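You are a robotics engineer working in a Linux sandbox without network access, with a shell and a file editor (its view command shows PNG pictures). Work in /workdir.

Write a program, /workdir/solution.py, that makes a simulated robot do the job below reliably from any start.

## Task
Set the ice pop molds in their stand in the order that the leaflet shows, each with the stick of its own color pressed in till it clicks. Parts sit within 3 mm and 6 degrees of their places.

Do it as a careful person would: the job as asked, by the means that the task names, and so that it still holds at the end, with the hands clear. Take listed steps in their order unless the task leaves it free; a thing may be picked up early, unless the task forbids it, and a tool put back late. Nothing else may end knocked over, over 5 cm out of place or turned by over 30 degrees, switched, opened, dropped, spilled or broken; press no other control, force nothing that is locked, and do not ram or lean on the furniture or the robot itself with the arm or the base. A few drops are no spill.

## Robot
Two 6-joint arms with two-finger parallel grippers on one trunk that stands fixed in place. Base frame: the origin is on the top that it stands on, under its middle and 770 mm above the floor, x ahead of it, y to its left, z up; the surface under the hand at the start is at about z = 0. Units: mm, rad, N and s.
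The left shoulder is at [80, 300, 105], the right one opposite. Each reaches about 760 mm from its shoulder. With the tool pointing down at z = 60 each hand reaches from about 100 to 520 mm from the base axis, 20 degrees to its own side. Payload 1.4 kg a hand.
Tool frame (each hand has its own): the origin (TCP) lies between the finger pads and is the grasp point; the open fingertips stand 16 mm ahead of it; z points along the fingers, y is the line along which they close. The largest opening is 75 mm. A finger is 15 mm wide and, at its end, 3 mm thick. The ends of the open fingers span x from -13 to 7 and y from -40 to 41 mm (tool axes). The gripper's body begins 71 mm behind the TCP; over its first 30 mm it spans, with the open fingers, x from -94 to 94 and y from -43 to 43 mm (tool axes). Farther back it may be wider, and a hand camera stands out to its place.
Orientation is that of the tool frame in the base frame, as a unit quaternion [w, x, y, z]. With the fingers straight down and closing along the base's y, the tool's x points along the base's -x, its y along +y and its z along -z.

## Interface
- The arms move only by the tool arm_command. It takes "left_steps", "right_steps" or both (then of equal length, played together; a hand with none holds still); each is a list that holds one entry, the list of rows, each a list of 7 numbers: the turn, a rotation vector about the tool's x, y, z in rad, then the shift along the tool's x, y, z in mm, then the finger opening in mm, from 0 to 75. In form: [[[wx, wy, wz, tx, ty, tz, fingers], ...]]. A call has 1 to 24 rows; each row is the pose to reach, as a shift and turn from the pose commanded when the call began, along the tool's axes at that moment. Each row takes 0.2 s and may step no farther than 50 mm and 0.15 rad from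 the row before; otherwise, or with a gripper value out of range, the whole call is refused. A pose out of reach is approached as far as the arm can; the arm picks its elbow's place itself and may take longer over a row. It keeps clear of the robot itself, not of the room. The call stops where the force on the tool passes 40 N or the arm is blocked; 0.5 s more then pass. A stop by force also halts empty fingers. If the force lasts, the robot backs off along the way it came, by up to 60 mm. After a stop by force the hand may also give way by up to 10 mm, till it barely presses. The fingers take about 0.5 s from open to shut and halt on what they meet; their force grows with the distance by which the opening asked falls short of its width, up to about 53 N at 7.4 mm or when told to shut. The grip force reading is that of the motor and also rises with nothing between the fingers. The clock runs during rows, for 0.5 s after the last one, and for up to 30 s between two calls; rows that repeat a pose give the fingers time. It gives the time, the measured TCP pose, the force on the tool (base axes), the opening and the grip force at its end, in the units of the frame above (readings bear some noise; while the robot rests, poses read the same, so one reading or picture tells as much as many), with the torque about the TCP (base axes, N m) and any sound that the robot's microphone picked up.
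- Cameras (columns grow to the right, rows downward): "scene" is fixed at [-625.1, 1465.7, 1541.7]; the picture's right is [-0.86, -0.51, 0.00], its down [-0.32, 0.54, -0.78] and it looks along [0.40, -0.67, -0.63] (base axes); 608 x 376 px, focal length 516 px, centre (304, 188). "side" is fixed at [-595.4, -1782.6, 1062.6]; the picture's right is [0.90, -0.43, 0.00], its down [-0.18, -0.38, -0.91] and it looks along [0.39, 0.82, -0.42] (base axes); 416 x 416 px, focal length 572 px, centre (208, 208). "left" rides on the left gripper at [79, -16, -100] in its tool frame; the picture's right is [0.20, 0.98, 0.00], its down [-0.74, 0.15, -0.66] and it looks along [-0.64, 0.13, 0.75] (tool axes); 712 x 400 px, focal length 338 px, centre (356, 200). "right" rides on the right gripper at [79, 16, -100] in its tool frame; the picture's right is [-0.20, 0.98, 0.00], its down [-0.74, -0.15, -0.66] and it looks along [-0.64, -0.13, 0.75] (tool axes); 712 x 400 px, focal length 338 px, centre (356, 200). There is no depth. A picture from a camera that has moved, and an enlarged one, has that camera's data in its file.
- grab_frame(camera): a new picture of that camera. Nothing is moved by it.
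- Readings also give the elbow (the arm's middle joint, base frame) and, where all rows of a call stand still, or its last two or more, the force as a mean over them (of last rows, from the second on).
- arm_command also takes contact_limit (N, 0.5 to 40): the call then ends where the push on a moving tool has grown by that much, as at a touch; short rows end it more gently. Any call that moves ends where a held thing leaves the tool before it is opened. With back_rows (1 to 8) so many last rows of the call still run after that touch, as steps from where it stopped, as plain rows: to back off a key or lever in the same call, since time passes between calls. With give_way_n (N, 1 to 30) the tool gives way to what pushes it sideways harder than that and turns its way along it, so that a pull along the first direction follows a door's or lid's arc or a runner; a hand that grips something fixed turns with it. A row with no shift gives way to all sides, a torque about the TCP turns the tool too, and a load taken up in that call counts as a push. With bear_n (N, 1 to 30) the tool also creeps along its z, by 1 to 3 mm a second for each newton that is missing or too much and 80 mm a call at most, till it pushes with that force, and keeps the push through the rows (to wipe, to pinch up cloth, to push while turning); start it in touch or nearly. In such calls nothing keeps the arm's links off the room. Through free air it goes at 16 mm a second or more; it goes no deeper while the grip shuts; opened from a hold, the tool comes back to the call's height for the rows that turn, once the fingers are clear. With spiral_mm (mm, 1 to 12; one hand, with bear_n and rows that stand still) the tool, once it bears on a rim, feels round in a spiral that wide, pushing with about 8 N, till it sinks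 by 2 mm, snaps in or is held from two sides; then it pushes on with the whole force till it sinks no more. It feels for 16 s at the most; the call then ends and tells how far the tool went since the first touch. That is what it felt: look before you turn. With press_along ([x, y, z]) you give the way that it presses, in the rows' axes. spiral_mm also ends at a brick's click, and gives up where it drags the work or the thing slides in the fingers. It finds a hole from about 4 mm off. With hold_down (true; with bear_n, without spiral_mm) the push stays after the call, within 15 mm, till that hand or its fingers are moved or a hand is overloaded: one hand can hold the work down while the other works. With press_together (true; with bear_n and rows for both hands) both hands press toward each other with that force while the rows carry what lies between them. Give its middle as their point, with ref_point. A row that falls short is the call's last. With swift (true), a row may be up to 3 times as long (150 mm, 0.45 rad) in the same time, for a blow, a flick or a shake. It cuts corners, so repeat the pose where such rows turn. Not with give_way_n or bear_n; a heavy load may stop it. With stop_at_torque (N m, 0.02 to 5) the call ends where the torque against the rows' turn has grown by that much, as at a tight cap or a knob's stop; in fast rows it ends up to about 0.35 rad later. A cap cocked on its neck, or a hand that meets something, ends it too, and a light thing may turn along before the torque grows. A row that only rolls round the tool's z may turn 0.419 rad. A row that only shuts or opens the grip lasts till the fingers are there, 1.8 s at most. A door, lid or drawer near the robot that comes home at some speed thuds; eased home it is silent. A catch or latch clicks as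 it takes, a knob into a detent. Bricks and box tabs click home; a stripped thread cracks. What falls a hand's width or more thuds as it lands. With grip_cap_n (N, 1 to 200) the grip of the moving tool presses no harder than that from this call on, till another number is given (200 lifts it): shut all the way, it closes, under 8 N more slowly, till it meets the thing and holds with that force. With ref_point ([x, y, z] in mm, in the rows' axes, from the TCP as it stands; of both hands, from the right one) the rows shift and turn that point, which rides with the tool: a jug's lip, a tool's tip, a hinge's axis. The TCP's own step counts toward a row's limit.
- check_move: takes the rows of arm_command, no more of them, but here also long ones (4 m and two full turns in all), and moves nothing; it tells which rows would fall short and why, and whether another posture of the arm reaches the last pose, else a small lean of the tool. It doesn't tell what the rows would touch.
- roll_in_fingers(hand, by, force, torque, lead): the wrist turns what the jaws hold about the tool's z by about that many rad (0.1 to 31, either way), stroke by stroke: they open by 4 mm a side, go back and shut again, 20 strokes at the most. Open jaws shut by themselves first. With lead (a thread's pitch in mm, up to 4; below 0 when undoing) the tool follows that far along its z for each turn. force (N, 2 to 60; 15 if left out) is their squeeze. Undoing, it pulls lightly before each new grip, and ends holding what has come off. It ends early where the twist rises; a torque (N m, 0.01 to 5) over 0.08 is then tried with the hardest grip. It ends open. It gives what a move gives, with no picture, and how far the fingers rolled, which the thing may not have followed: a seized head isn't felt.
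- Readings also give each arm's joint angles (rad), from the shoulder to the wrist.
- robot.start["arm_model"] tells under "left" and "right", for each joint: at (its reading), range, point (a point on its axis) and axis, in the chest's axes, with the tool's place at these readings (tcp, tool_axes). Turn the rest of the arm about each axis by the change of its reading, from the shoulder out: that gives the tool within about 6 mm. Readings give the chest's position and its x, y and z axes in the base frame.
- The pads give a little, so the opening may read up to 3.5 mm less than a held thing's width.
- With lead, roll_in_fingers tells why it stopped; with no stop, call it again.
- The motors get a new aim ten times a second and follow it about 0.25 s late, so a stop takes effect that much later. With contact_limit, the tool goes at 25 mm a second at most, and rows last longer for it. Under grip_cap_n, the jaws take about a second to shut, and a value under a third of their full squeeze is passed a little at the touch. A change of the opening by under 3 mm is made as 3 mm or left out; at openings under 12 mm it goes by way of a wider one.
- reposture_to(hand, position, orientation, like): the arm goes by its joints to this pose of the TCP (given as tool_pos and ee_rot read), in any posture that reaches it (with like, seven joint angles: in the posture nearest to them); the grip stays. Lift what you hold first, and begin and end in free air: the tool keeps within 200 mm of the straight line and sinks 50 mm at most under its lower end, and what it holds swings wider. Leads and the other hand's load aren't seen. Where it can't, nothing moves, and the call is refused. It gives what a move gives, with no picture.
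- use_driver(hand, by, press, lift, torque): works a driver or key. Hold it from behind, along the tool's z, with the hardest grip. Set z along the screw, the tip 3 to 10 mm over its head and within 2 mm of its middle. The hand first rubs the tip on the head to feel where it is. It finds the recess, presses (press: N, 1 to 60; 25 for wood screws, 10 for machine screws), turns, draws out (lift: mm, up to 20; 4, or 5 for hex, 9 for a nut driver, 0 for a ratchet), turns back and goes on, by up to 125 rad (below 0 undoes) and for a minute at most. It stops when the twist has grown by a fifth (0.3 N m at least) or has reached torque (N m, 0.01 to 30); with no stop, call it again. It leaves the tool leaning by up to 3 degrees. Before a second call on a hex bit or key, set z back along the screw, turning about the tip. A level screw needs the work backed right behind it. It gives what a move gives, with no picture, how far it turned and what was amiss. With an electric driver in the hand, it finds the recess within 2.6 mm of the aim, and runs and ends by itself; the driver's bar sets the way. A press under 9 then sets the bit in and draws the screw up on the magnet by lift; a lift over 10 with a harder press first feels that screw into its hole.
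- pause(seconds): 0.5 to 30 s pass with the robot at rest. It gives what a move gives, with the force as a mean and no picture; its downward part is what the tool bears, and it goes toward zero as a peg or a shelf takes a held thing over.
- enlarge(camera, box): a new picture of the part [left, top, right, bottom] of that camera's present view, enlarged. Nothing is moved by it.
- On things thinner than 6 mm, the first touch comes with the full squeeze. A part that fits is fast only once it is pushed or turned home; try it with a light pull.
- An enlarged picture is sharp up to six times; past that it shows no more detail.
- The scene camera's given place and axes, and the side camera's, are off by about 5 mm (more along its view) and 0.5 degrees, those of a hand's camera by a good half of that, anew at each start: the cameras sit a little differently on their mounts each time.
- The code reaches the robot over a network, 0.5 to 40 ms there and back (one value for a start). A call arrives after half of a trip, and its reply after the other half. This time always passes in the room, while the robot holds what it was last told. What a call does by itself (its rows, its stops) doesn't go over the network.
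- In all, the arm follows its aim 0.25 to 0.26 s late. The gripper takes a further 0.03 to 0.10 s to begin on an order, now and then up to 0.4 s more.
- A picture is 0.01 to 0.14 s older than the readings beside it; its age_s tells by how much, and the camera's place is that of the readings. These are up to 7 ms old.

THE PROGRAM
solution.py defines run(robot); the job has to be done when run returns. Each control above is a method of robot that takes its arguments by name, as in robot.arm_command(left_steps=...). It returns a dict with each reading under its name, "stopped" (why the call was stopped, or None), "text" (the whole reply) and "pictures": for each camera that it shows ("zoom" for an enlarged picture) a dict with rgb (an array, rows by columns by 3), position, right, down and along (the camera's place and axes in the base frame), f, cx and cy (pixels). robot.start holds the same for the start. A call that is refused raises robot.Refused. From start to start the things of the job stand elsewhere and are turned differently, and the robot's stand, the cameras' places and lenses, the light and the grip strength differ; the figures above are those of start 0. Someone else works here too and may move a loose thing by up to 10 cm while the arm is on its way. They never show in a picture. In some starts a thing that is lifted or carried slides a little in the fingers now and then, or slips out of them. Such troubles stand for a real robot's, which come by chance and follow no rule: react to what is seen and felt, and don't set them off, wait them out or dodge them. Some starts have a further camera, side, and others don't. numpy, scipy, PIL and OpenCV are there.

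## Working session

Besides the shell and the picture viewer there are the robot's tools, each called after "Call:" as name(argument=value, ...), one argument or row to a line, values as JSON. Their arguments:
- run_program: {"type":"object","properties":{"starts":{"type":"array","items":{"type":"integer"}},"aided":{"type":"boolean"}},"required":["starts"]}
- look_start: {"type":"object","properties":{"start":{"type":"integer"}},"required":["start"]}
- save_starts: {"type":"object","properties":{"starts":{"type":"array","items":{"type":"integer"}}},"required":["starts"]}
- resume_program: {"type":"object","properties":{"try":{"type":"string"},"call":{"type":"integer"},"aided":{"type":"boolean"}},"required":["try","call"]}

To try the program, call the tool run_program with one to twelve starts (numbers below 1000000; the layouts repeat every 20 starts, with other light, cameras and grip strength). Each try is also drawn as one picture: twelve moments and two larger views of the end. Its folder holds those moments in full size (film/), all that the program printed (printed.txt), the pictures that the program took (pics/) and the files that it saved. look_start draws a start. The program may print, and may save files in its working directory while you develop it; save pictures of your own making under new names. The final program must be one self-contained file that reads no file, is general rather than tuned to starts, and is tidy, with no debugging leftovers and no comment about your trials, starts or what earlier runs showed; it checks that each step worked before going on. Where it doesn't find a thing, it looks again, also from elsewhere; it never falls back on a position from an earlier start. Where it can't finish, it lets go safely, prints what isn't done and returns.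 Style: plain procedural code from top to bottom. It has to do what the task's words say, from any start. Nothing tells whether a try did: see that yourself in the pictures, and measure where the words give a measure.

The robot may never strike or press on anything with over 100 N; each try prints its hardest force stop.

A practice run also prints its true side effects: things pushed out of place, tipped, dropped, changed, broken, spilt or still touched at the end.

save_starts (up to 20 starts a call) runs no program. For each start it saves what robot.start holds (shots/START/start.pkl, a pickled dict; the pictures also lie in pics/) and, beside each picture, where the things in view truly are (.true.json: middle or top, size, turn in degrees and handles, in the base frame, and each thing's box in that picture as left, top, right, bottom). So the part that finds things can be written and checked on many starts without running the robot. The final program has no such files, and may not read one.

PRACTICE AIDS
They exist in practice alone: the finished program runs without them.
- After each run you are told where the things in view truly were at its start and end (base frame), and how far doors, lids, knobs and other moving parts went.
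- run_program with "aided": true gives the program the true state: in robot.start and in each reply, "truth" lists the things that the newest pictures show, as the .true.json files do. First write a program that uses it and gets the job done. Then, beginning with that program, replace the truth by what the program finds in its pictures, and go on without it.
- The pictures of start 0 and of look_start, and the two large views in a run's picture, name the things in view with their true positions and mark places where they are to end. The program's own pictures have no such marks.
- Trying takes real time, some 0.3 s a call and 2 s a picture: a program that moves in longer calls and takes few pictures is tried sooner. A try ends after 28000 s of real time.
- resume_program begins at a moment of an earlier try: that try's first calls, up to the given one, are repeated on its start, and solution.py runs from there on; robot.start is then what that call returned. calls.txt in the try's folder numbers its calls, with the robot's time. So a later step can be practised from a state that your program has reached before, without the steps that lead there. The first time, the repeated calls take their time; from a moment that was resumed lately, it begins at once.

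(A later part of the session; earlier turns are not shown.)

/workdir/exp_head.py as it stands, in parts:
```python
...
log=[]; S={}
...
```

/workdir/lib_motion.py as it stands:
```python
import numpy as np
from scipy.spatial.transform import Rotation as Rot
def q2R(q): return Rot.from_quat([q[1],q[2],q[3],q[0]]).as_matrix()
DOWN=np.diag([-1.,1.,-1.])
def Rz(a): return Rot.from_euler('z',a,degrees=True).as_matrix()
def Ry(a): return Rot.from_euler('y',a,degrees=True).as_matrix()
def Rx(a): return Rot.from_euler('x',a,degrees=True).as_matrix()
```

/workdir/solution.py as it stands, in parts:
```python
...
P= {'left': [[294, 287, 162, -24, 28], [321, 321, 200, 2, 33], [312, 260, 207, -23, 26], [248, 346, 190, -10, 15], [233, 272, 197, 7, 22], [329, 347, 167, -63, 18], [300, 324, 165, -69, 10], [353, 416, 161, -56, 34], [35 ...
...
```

View /workdir/v/a.png

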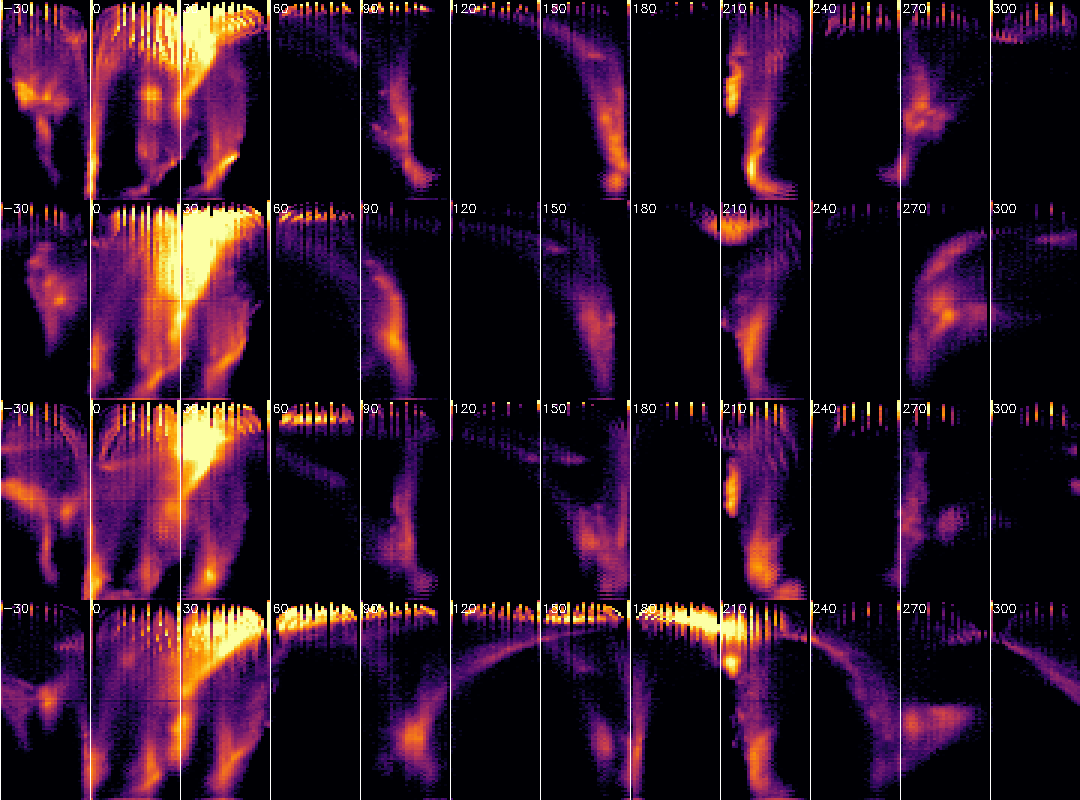

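```bash
cd /workdir; cat > vis0.py <<'EOF'
import numpy as np,cv2
from scipy.spatial.transform import Rotation as Rot
from lib_motion import *
COL={'red':(0,7,0.5),'orange':(23,10,0.66),'yellow':(47,11,0.6),'green':(103,25,0.35),'teal':(175,22,0.35),'blue':(224,14,0.58),'purple':(281,24,0.33),'pink':(333,20,0.22)}
def members(rgb):
    hsv=cv2.cvtColor(cv2.GaussianBlur(rgb.astype(np.float32)/255,(0,0),0.6),cv2.COLOR_RGB2HSV)
    H,S,V=cv2.split(hsv); out={}
    lit=np.clip((S*V-0.04)/0.04,0,1)
    for c,(h,w,s) in COL.items():
        out[c]=np.clip((w+2-np.abs((H-h+180)%360-180))/4,0,1)*np.clip((S-s)/0.12+0.5,0,1)*lit
    return out
def ring(a,b,r,z,n=4):
    t=np.linspace(0,np.pi/2,n+1); P=[]
    for k,(sx,sy) in enumerate(((1,1),(-1,1),(-1,-1),(1,-1))):
        P.append(np.c_[sx*(a/2-r)+r*np.cos(t+k*np.pi/2),sy*(b/2-r)+r*np.sin(t+k*np.pi/2),np.full(n+1,z)])
    return np.vstack(P)
def solid(*rings): return np.vstack([ring(*r) for r in rings])
def camof(p): return dict(R=np.array([p['right'],p['down'],p['along']]).T,t=np.array(p['position'],float),f=p['f'],c=np.array([p['cx'],p['cy']])-0.5)
def proj(cam,X):
    Y=(X-cam['t'])@cam['R']; z=np.maximum(Y[:,2:],5)
    return Y[:,:2]/z*cam['f']+cam['c']
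def contour(cam,solids,step=4):
    """solids in world; returns (solid index,i,j,alpha), uv, normal, hulls"""
    U=[proj(cam,s) for s in solids]; Hs=[cv2.convexHull(u.astype(np.float32),returnPoints=False).ravel() for u in U]
    out=[]
    for k,(u,h) in enumerate(zip(U,Hs)):
        i,j=h,np.roll(h,-1); d=u[j]-u[i]; L=np.linalg.norm(d,axis=1)+1e-9; cum=np.r_[0,np.cumsum(L)]
        s=np.arange(step/2,min(cum[-1],4000),step); e=np.searchsorted(cum,s)-1; a=(s-cum[e])/L[e]
        z=(solids[k]-cam['t'])@cam['R'][:,2]; z=np.maximum(z,5); a3=a*z[i[e]]/(a*z[i[e]]+(1-a)*z[j[e]])
        p=u[i[e]]+d[e]*a[:,None]; n=np.c_[d[e,1],-d[e,0]]/L[e,None]
        keep=np.ones(len(p),bool)
        for m,(u2,h2) in enumerate(zip(U,Hs)):
            if m==k: continue
            d2=u2[np.roll(h2,-1)]-u2[h2]; n2=np.c_[d2[:,1],-d2[:,0]]/(np.linalg.norm(d2,axis=1)[:,None]+1e-9)
            keep&=((p@n2.T)-(u2[h2]*n2).sum(1)).max(1)>1.5
        out.append((np.full(keep.sum(),k),i[e][keep],j[e][keep],a3[keep],p[keep],n[keep]))
    return [np.concatenate(x) for x in zip(*out)],[u[h] for u,h in zip(U,Hs)]
def samp(img,P): return cv2.remap(img,P[...,0].astype(np.float32),P[...,1].astype(np.float32),cv2.INTER_LINEAR,borderMode=cv2.BORDER_REPLICATE)
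def search(rgbf,M,p,n,L):
    s=np.arange(-L-4,L+4.01,1.0); P=p[:,None]+s[None,:,None]*n[:,None]
    m=samp(M,P); c=samp(rgbf,P)
    K=len(s); ins=(m[:,1:K-7]+m[:,2:K-6]+m[:,3:K-5])/3; outs=(m[:,5:K-3]+m[:,6:K-2]+m[:,7:K-1])/3
    st=ins-outs; ss=s[4:K-4]
    g=np.linalg.norm(c[:,2:]-c[:,:-2],axis=2)
    k=np.argmax(st*(1-0.3*(ss/L)**2),axis=1); r=np.arange(len(p)); q=st[r,k]
    kk=k[:,None]+3+np.arange(-1,2); k2=kk[r,np.argmax(g[r[:,None],kk],axis=1)]
    a,b,cc=g[r,k2-1],g[r,k2],g[r,k2+1]
    off=s[k2+1]+np.clip(0.5*(a-cc)/np.minimum(a-2*b+cc,-1e-6),-.7,.7)
    return off,q
FING={'left':[[(60,310),(88,270),(222,172),(258,128),(274,130),(272,170),(228,374),(345,380),(372,342),(420,344),(433,185),(446,163),(459,163),(490,212),(575,305),(620,400),(118,400)]]}
FING['right']=[[(706-x,y-2) for x,y in FING['left'][0]]]
def fingermask(h):
    m=np.zeros((400,712),np.uint8); cv2.fillPoly(m,[np.array(FING[h][0])],1); m[370:]=1; return cv2.dilate(m,np.ones((9,9),np.uint8))
EOF
cat > calib.py <<'EOF'
import pickle,sys,json
from vis0 import *
from scipy.optimize import least_squares
np.set_printoptions(precision=2,suppress=True,linewidth=170)
def mold(g): return [solid((49,29,g[0],0),(49,29,g[0],-g[1])),solid((g[2],g[3],g[4],-g[1]),(g[5],g[6],g[7],-88))]
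GM=np.array([8,9,44,24,6,34,17,4.])
def stick(g): return [solid((53,33,g[0],-g[1]),(53,33,g[0],-g[2])),solid((g[3],g[4],g[5],0),(g[6],g[7],g[8],-g[9]),(g[6],g[7],g[8],-g[10]),(g[11],g[12],g[13],-g[2]))]
GS=np.array([9,36,41,17,9,3,21,13,4,4,25,17,11,3.])
truth={x['name']:x for x in json.load(open('shots/0/pics/000_scene.true.json'))['things']}
def bodies(kind,g):
    out=[]
    for n,x in truth.items():
        if kind in n and 'orange ice pop stick'!=n:
            out.append((n.split()[0],[s@Rz(90).T+[x['centre'][0],x['centre'][1],97 if kind=='mold' else 119] for s in (mold(g) if kind=='mold' else stick(g))]))
    return out
def dcam(cam,d):
    c=dict(cam); c['R']=Rot.from_rotvec(d[3:6]).as_matrix()@cam['R']; c['t']=cam['t']+d[:3]; return c
def corr(cam,B,M,rgbf,fm,L):
    H,W=fm.shape
    B2=[(k,c,s) for k,(c,s) in enumerate(B) if ((s[0]-cam['t'])@cam['R'][:,2]).min()>30]
    B2.sort(key=lambda b:np.linalg.norm(b[2][0].mean(0)-cam['t'])); occ=fm.copy(); out=[]
    for k,c,s in B2:
        (si,i,j,a,p,n),hulls=contour(cam,s)
        ok=(p[:,0]>4)&(p[:,0]<W-5)&(p[:,1]>4)&(p[:,1]<H-5); ok[ok]=occ[p[ok,1].astype(int),p[ok,0].astype(int)]==0
        for h in hulls:
            h=np.clip(h,-3000,3000).round().astype(np.int32); cv2.fillConvexPoly(occ,h,1); cv2.polylines(occ,[h],True,1,5)
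        if ok.sum()<5: continue
        off,q=search(rgbf,M[c],p[ok],n[ok],L); g=q>0.4
        out.append((k,si[ok][g],i[ok][g],j[ok][g],a[ok][g],(p[ok]+n[ok]*off[:,None])[g],n[ok][g],ok.sum()))
    return out
def resid(cam,B,C):
    r=[]
    for k,si,i,j,a,p,n,_ in C:
        V=np.vstack(B[k][1]); o=np.r_[0,np.cumsum([len(s) for s in B[k][1]])][si]
        X=V[o+i]*(1-a[:,None])+V[o+j]*a[:,None]; r.append(((proj(cam,X)-p)*n).sum(1))
    return np.concatenate(r) if r else np.zeros(0)
def coarse(cam,B,M,fm):
    H,W=fm.shape; tot=0; m=60
    for c,s in B:
        if ((s[0]-cam['t'])@cam['R'][:,2]).min()<30: continue
        T=np.zeros((H,W),np.uint8)
        for x in s: cv2.fillConvexPoly(T,cv2.convexHull(np.clip(proj(cam,x),-3000,3000).astype(np.int32)),1)
        I=cv2.copyMakeBorder(((M[c]-0.35)*(1-fm)).astype(np.float32),m,m,m,m,cv2.BORDER_CONSTANT)
        tot=tot+cv2.matchTemplate(I[::2,::2],T[::2,::2].astype(np.float32),cv2.TM_CCORR)
    v,u=np.unravel_index(np.argmax(tot),tot.shape); du,dv=2*u-m,2*v-m
    return dcam(cam,np.r_[0,0,0,cam['R']@np.array([dv,-du,0])/cam['f']*0.85])
def fit(p,h,B,zoom=False):
    cam0=camof(p); M=members(p['rgb']); rgbf=p['rgb'].astype(np.float32); fm=fingermask(h)
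    cam=coarse(cam0,B,M,fm)
    for L in (20,15,10,6,4,3,3):
        C=corr(cam,B,M,rgbf,fm,L)
        if sum(len(c[1]) for c in C)<60: return None
        r=least_squares(lambda d:np.r_[resid(dcam(cam,d),B,C),d[:3]/5],np.zeros(6),loss='cauchy',f_scale=max(.7,L/4),x_scale=[1,1,1,.005,.005,.005],max_nfev=8)
        cam=dcam(cam,r.x)
    return cam0,cam,C,r.fun
def draw(p,cam,B):
    im=cv2.resize(p['rgb'][:,:,::-1],None,fx=2,fy=2,interpolation=cv2.INTER_CUBIC)
    for c,s in B:
        if ((s[0]-cam['t'])@cam['R'][:,2]).min()<30: continue
        (si,i,j,a,pp,n),hulls=contour(cam,s,2)
        for q in pp: cv2.circle(im,(int(q[0]*2+1),int(q[1]*2+1)),0,(255,255,255),1)
    return im[::-1,::-1]
if __name__=='__main__':
    kind=sys.argv[1]; h='left' if kind=='mold' else 'right'; g=(GM if kind=='mold' else GS).copy()
    recs=[r for run in ('006_start1','006_start6') for r in [r for r in pickle.load(open(f'runs/{run}/log.pkl','rb')) if h in r['pictures']][:10]]
    for it in range(3):
        B=bodies(kind,g); F=[(r,fit(r['pictures'][h],h,B)) for r in recs]; F=[(r,f) for r,f in F if f and np.median(abs(f[3]))<1.5]
        print(len(F),[round(float(np.median(abs(f[3]))),2) for r,f in F])
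        def fun(x):
            B=bodies(kind,x[:len(g)]); return np.concatenate([resid(dcam(f[1],x[len(g)+6*k:len(g)+6*k+6]*[1,1,1,.005,.005,.005]),B,f[2]) for k,(r,f) in enumerate(F)]+[(x[:len(g)]-g)*0.5])
        from scipy.sparse import lil_matrix
        ns=[len(f[3])-3 for r,f in F]; Sp=lil_matrix((sum(ns)+len(g),len(g)+6*len(F))); Sp[:,:len(g)]=1; o=0
        for k,n in enumerate(ns): Sp[o:o+n,len(g)+6*k:len(g)+6*k+6]=1; o+=n
        r=least_squares(fun,np.r_[g,np.zeros(6*len(F))],loss='cauchy',f_scale=.7,jac_sparsity=Sp,max_nfev=25); g=r.x[:len(g)]; print(g,np.median(abs(r.fun)))
    for r,f in F: print((f[1]['t']-f[0]['t']),np.degrees(Rot.from_matrix(f[1]['R']@f[0]['R'].T).as_rotvec()),len(f[3]))
    cv2.imwrite('v/a.png',np.vstack([draw(r['pictures'][h],f[1],bodies(kind,g)) for r,f in (F[0],F[5])]))
EOF
time python3 calib.py mold
```

```text
20 [0.55, 0.46, 0.54, 0.5, 0.36, 0.4, 0.49, 0.54, 0.55, 0.48, 0.58, 0.33, 0.43, 0.55, 0.64, 0.58, 0.72, 0.56, 0.52, 0.7]
[ 8.58  9.47 42.66 23.66  7.27 34.41 17.45  4.1 ] 0.4071891816905755
20 [0.33, 0.34, 0.44, 0.39, 0.28, 0.3, 0.35, 0.36, 0.34, 0.43, 0.33, 0.3, 0.27, 0.41, 0.41, 0.42, 0.57, 0.43, 0.57, 0.62]
[ 8.73  9.83 42.55 23.83  7.54 34.55 17.6   4.38] 0.3826019018949899
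20 [0.35, 0.34, 0.45, 0.37, 0.29, 0.31, 0.33, 0.32, 0.34, 0.5, 0.32, 0.29, 0.27, 0.39, 0.36, 0.42, 0.57, 0.41, 0.59, 0.61]
[ 8.8   9.92 42.56 23.98  7.75 34.66 17.72  4.58] 0.375009773894381
[-3.11 -3.92  0.18] [0.31 3.23 1.86] 438
[-1.29 -6.46 -1.32] [-0.45  2.88  1.99] 263
[-2.65 -2.43  1.09] [0.41 3.17 2.48] 305
[-0.55 -6.84  1.82] [0.03 2.94 1.79] 372
[ 0.27 -2.51 -1.95] [0.84 2.33 2.14] 397
[-4.67 -2.6   0.83] [0.2  3.35 1.85] 442
[-4.02 -1.16  1.8 ] [0.88 2.9  1.91] 456
[-2.84 -7.46 -0.42] [-1.15  3.95  1.32] 395
[-5.9  -3.05  0.24] [0.01 3.7  1.93] 222
[-4.35 -5.09  0.15] [-0.52  3.59  1.63] 402
[ 8.16  3.73 -1.  ] [ 2.46  1.34 -1.67] 345
[6.79 1.93 0.31] [ 2.28  2.5  -0.84] 202
[9.68 6.49 1.31] [ 2.14  1.6  -1.54] 237
[ 8.2   4.91 -0.91] [ 1.64  1.83 -2.55] 359
[ 6.15  8.59 -0.8 ] [ 2.08  1.8  -1.63] 342
[10.87 -2.24 -3.12] [ 0.99  0.7  -2.3 ] 409
[10.52 -2.5  -2.45] [ 1.26  0.51 -2.35] 433
[11.46 -3.72 -4.06] [ 0.52  0.67 -2.01] 363
[11.73  0.42 -1.63] [ 1.59  0.59 -2.28] 168
[11.69 -0.65 -2.66] [ 1.08  0.88 -2.39] 383
real	0m17.167s
user	0m16.619s
sys	0m0.371s
```

View /workdir/v/a.png

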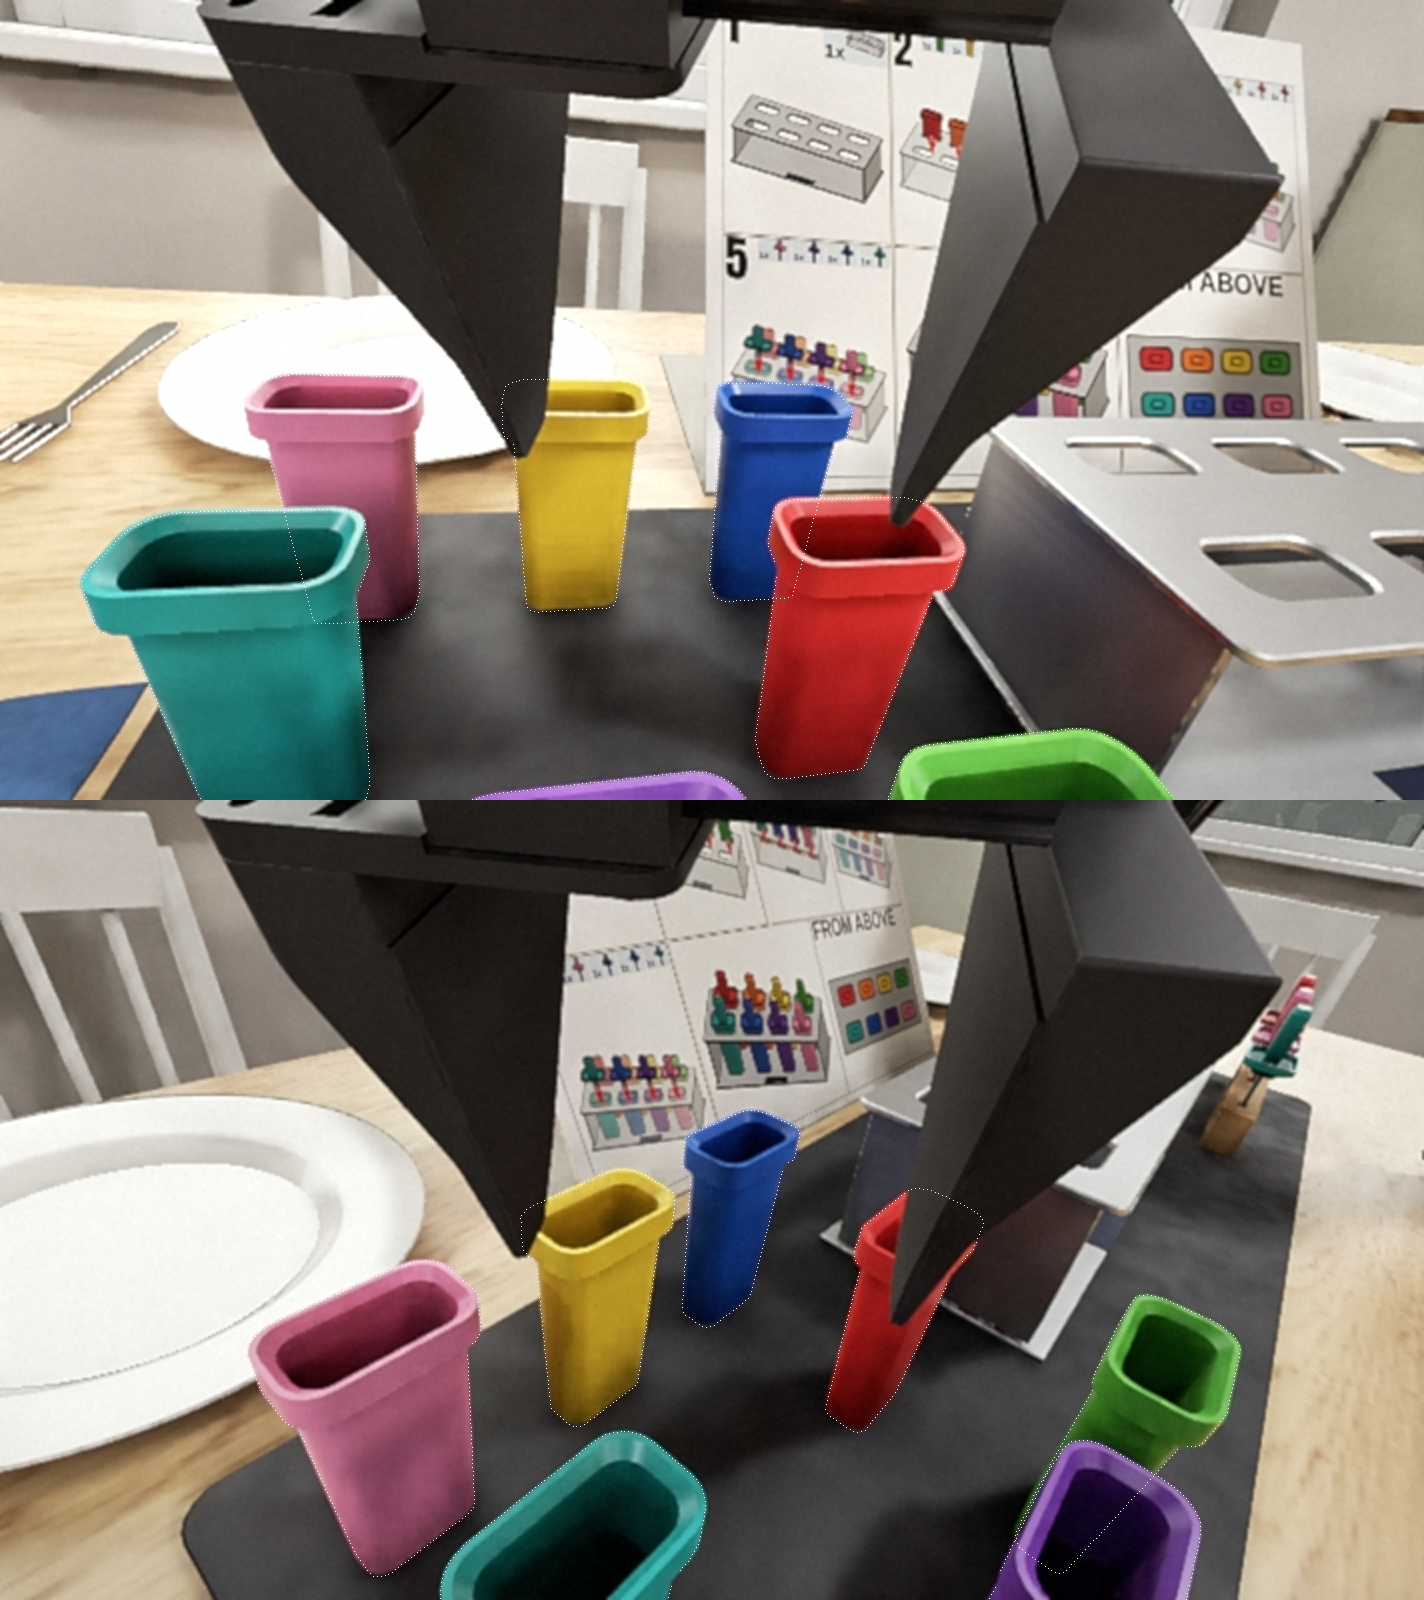

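```bash
cd /workdir; time python3 calib.py stick; python3 -c "
import cv2; i=cv2.imread('v/a.png'); cv2.imwrite('v/a.png',np.vstack([i[250:800],i[1000:1600]]) if (np:=__import__('numpy')) else 0)"
```

```text
20 [0.5, 0.91, 0.73, 0.81, 0.35, 0.46, 0.7, 0.66, 0.56, 0.7, 0.86, 0.74, 0.34, 0.69, 0.56, 0.59, 0.57, 0.63, 0.78, 0.7]
[ 8.88 36.61 41.   17.38  8.82  3.34 21.45 12.37  4.31  2.95 25.   17.   11.    3.  ] 0.5978049470137814
20 [0.49, 0.8, 0.73, 0.64, 0.42, 0.52, 0.67, 0.58, 0.61, 0.64, 0.68, 0.71, 0.27, 0.76, 0.69, 0.61, 0.55, 0.63, 0.72, 0.69]
[ 8.83 36.85 41.04 17.51  8.73  3.79 21.7  12.25  4.45  2.83 24.99 17.   11.    3.  ] 0.6043849261221471
20 [0.52, 0.66, 0.73, 0.65, 0.55, 0.56, 0.69, 0.53, 0.58, 0.6, 0.66, 0.64, 0.28, 0.81, 0.69, 0.67, 0.6, 0.58, 0.7, 0.62]
[ 8.9  37.02 41.14 17.58  8.78  4.24 21.68 12.27  4.45  2.85 24.99 17.   11.    3.  ] 0.6058666007897633
[-4.17 -5.77  4.09] [ 1.46 -0.42  2.84] 208
[-4.49  1.28  6.45] [-0.09  0.91  2.69] 217
[-4.25 -5.9   5.95] [1.95 1.23 3.46] 152
[-4.07 -0.66  5.48] [-0.1   0.27  2.85] 189
[-4.1  -4.44  4.25] [1.21 0.16 3.  ] 272
[ 0.53 -4.11  0.55] [ 1.41 -1.67  2.32] 321
[ 0.26 -4.1   0.62] [ 1.13 -1.76  2.21] 292
[-0.48 -4.65  0.02] [ 1.22 -1.84  2.33] 274
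[-1.26 -3.06  2.11] [ 0.62 -1.66  1.62] 219
[ 0.86 -3.39 -0.2 ] [ 1.38 -2.15  2.09] 289
[-18.74   8.02   0.93] [ 1.47 -5.25 -2.68] 141
[-10.81   8.84   9.13] [ 0.96 -4.01 -1.86] 164
[-13.23   7.01   5.06] [ 1.89 -6.11 -1.07] 100
[-8.    9.75 14.47] [ 0.19 -2.43 -2.02] 125
[-13.54  10.24   2.37] [ 2.24 -4.36 -2.41] 217
[-21.79  -4.35   3.75] [-0.36 -4.62 -2.45] 277
[-20.76  -2.86   5.08] [-0.94 -4.3  -2.28] 260
[-22.44  -2.74   5.33] [-0.79 -4.4  -2.5 ] 212
[-17.97   0.66  14.35] [-2.66 -3.5  -2.08] 188
[-20.33  -5.76   5.2 ] [-0.65 -4.18 -2.29] 240
real	0m19.979s
user	0m19.101s
sys	0m0.178s
```

View /workdir/v/a.png

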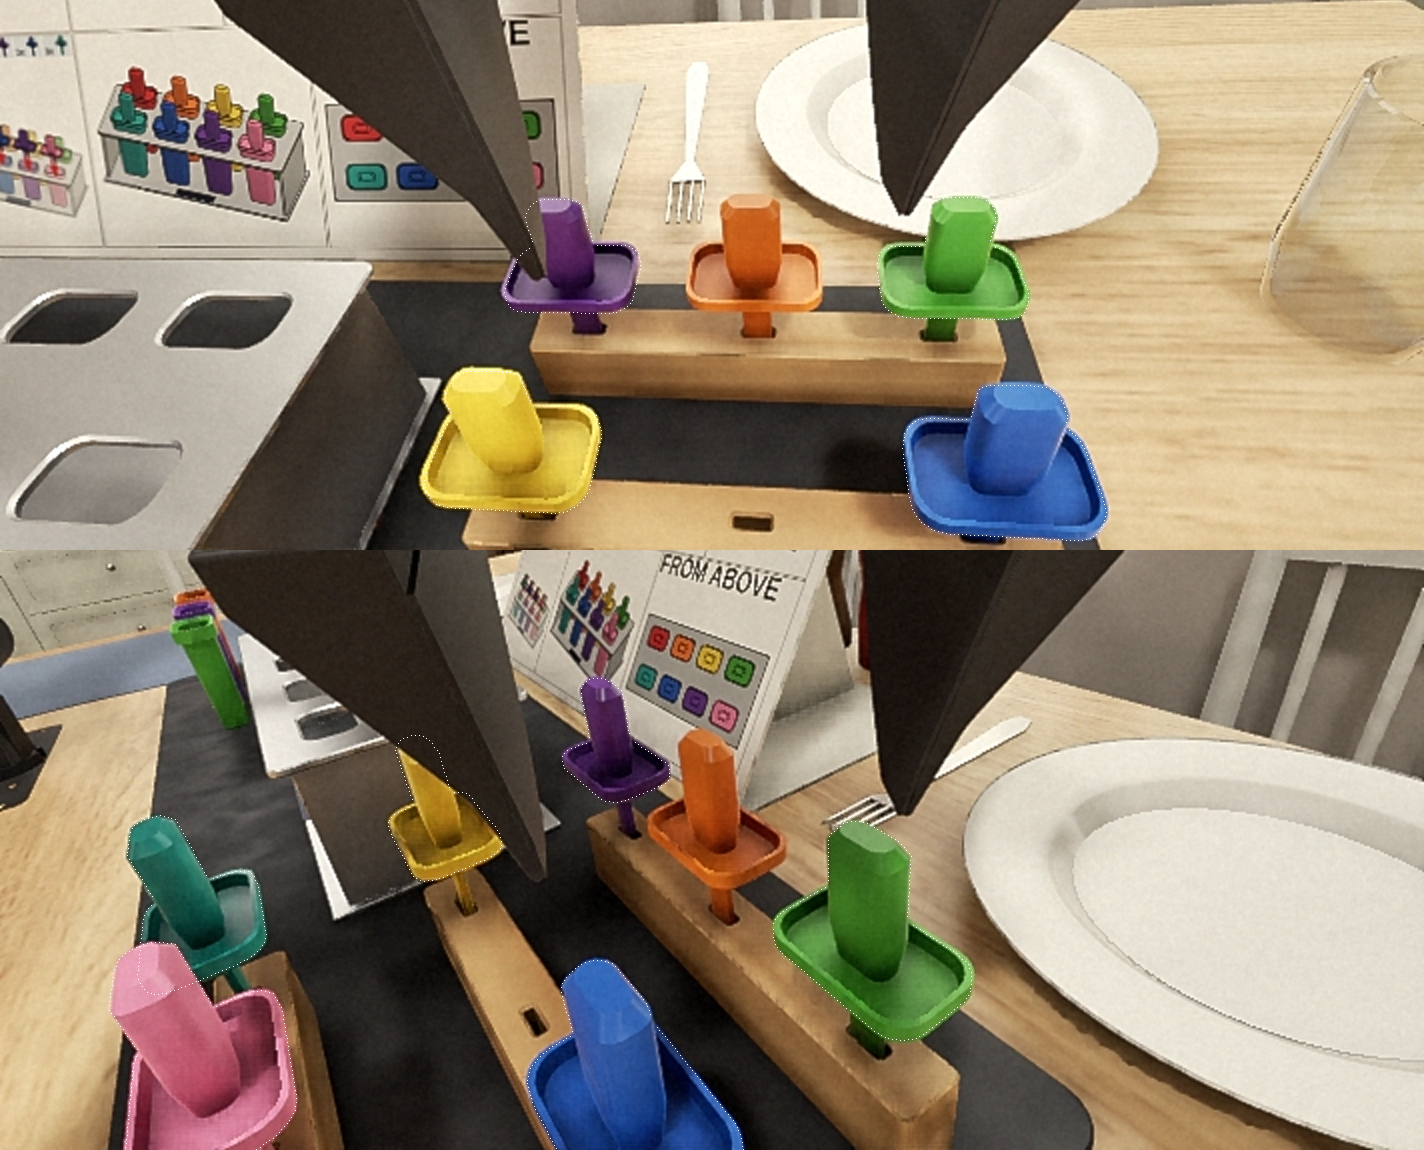

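```bash
cd /workdir; sed -i 's/^GM=.*/GM=np.array([8.8,9.9,42.6,24,7.7,34.7,17.7,4.6])/; s/^GS=.*/GS=np.array([8.9,37,41.1,17.6,8.8,4.2,21.7,12.3,4.4,2.9,25,17,11,3.])/' calib.py; cat > t2.py <<'EOF'
from calib import *
recs=[r for r in pickle.load(open(f'runs/006_start1/log.pkl','rb')) if 'left' in r['pictures']]
B=bodies('mold',GM); V=[]
for k,r in enumerate(recs):
    f=fit(r['pictures']['left'],'left',B)
    if f: print(k,len(f[3]),np.median(abs(f[3])).round(2),(f[1]['t']-f[0]['t']),np.degrees(Rot.from_matrix(f[1]['R']@f[0]['R'].T).as_rotvec()))
    if f and k in (4,11,22,24): V.append((r,f[1]))
ims=[]
for z in (80,88):
  row=[]
  for r,cam in V:
    X,Y=np.meshgrid(np.arange(410,220,-.5),np.arange(170,-170,-.5),indexing='ij')
    U=proj(cam,np.c_[X.ravel(),Y.ravel(),np.full(X.size,z)]).reshape(*X.shape,2)
    im=samp(r['pictures']['left']['rgb'][:,:,::-1].copy(),U)
    for x in range(400,220,-20): cv2.line(im,(0,(410-x)*2),(680,(410-x)*2),(0,0,255),1); cv2.putText(im,str(x),(0,(410-x)*2),0,.4,(0,255,0))
    for y in range(160,-170,-20): cv2.line(im,((170-y)*2,0),((170-y)*2,380),(0,0,255),1); cv2.putText(im,str(y),((170-y)*2,10),0,.35,(0,255,0))
    row.append(im)
  ims.append(np.vstack(row[1:]))
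cv2.imwrite('v/a.png',np.hstack(ims))
EOF
python3 t2.py
```

```text
0 436 0.34 [-3.1  -3.91  0.15] [0.31 3.22 1.86]
1 263 0.32 [-1.27 -6.46 -1.32] [-0.45  2.88  1.99]
2 309 0.42 [-2.72 -2.41  1.06] [0.41 3.16 2.47]
3 372 0.37 [-0.57 -6.86  1.84] [0.05 2.93 1.79]
4 397 0.29 [ 0.27 -2.52 -1.95] [0.84 2.33 2.14]
5 440 0.31 [-4.63 -2.6   0.82] [0.21 3.36 1.85]
6 456 0.33 [-4.   -1.14  1.78] [0.88 2.91 1.91]
7 395 0.3 [-2.87 -7.47 -0.41] [-1.14  3.96  1.33]
8 222 0.37 [-5.79 -3.04  0.3 ] [0.02 3.72 1.91]
9 401 0.52 [-4.3  -5.15  0.15] [-0.51  3.59  1.62]
10 133 0.2 [0.45 2.33 2.74] [2.9  2.55 1.92]
11 187 0.26 [-5.41  1.4   0.65] [1.94 3.63 1.49]
12 129 0.19 [-6.36  2.15 -0.42] [1.5  2.19 2.03]
14 102 0.2 [-4.78  5.46  3.03] [2.71 2.2  1.84]Traceback (most recent call last):
  File "/workdir/t2.py", line 5, in <module>
    f=fit(r['pictures']['left'],'left',B)
  File "/workdir/calib.py", line 49, in fit
    cam=coarse(cam0,B,M,fm)
  File "/workdir/calib.py", line 45, in coarse
    v,u=np.unravel_index(np.argmax(tot),tot.shape); du,dv=2*u-m,2*v-m
                                        ^^^^^^^^^
AttributeError: 'int' object has no attribute 'shape'
```

View /workdir/v/a.png

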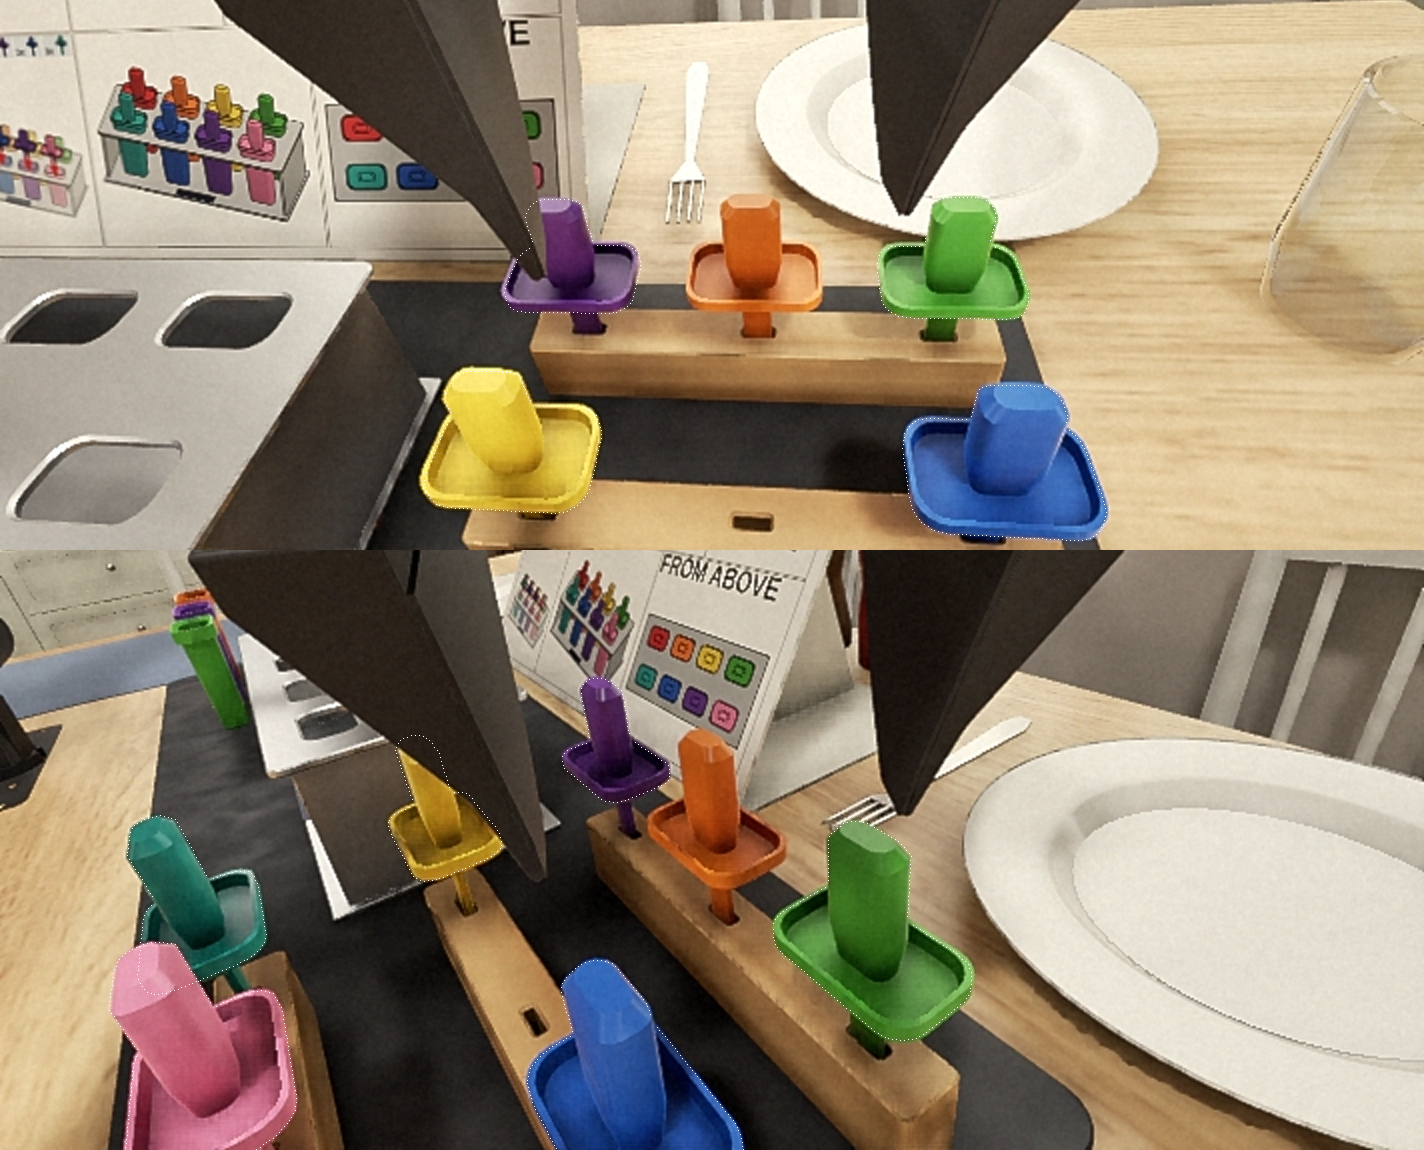

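```bash
cd /workdir; rm -f v/a.png; sed -i 's/^    v,u=np.unravel/    if np.isscalar(tot): return cam\n    v,u=np.unravel/' calib.py; sed -i 's/    if f: print/    if f and k>19: print/' t2.py; python3 t2.py
```

```text
20 271 0.35 [ 2.09 -0.09 -2.82] [2.97 1.28 1.76]
21 90 0.3 [-8.48  1.06 -3.79] [2.97 0.87 0.67]
22 315 0.49 [ 0.31  2.18 -2.56] [2.   1.52 1.84]
23 133 0.58 [0.6  4.46 1.71] [2.08 2.49 1.78]
24 338 0.39 [ 2.82  2.   -3.78] [2.25 1.63 1.82]
```

View /workdir/v/a.png

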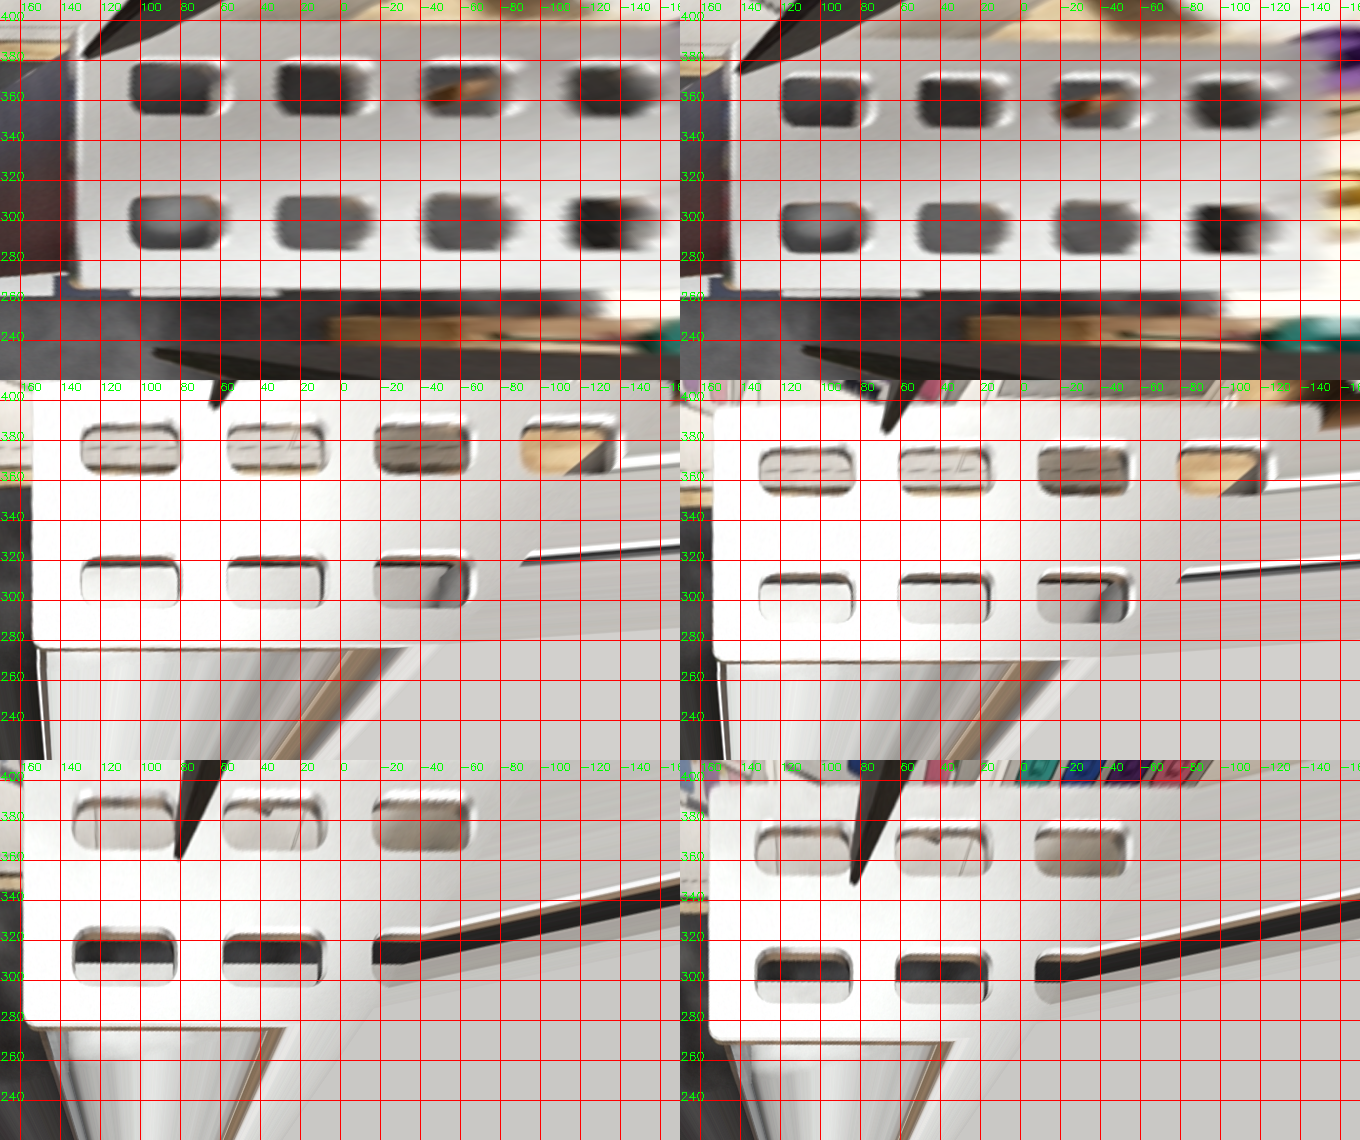

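```bash
cd /workdir; rm -f v/a.png; python3 -c "
import pickle,cv2,numpy as np
ims=[cv2.imread('runs/003_start0/pics/013_zoom.png')[::-1,::-1]]
for run,h,k in (('006_start1','left',13),('006_start6','left',17),('006_start6','left',18),('006_start6','right',16),('006_start1','right',17)):
    recs=[r for r in pickle.load(open(f'runs/{run}/log.pkl','rb')) if h in r['pictures']]
    ims.append(recs[k]['pictures'][h]['rgb'][::-1,::-1,::-1])
ims=[cv2.resize(np.ascontiguousarray(i),(712,400)) for i in ims]
cv2.imwrite('v/a.png',np.vstack([np.hstack(ims[k:k+2]) for k in (0,2,4)]))
"
```

```text
(no output)
```

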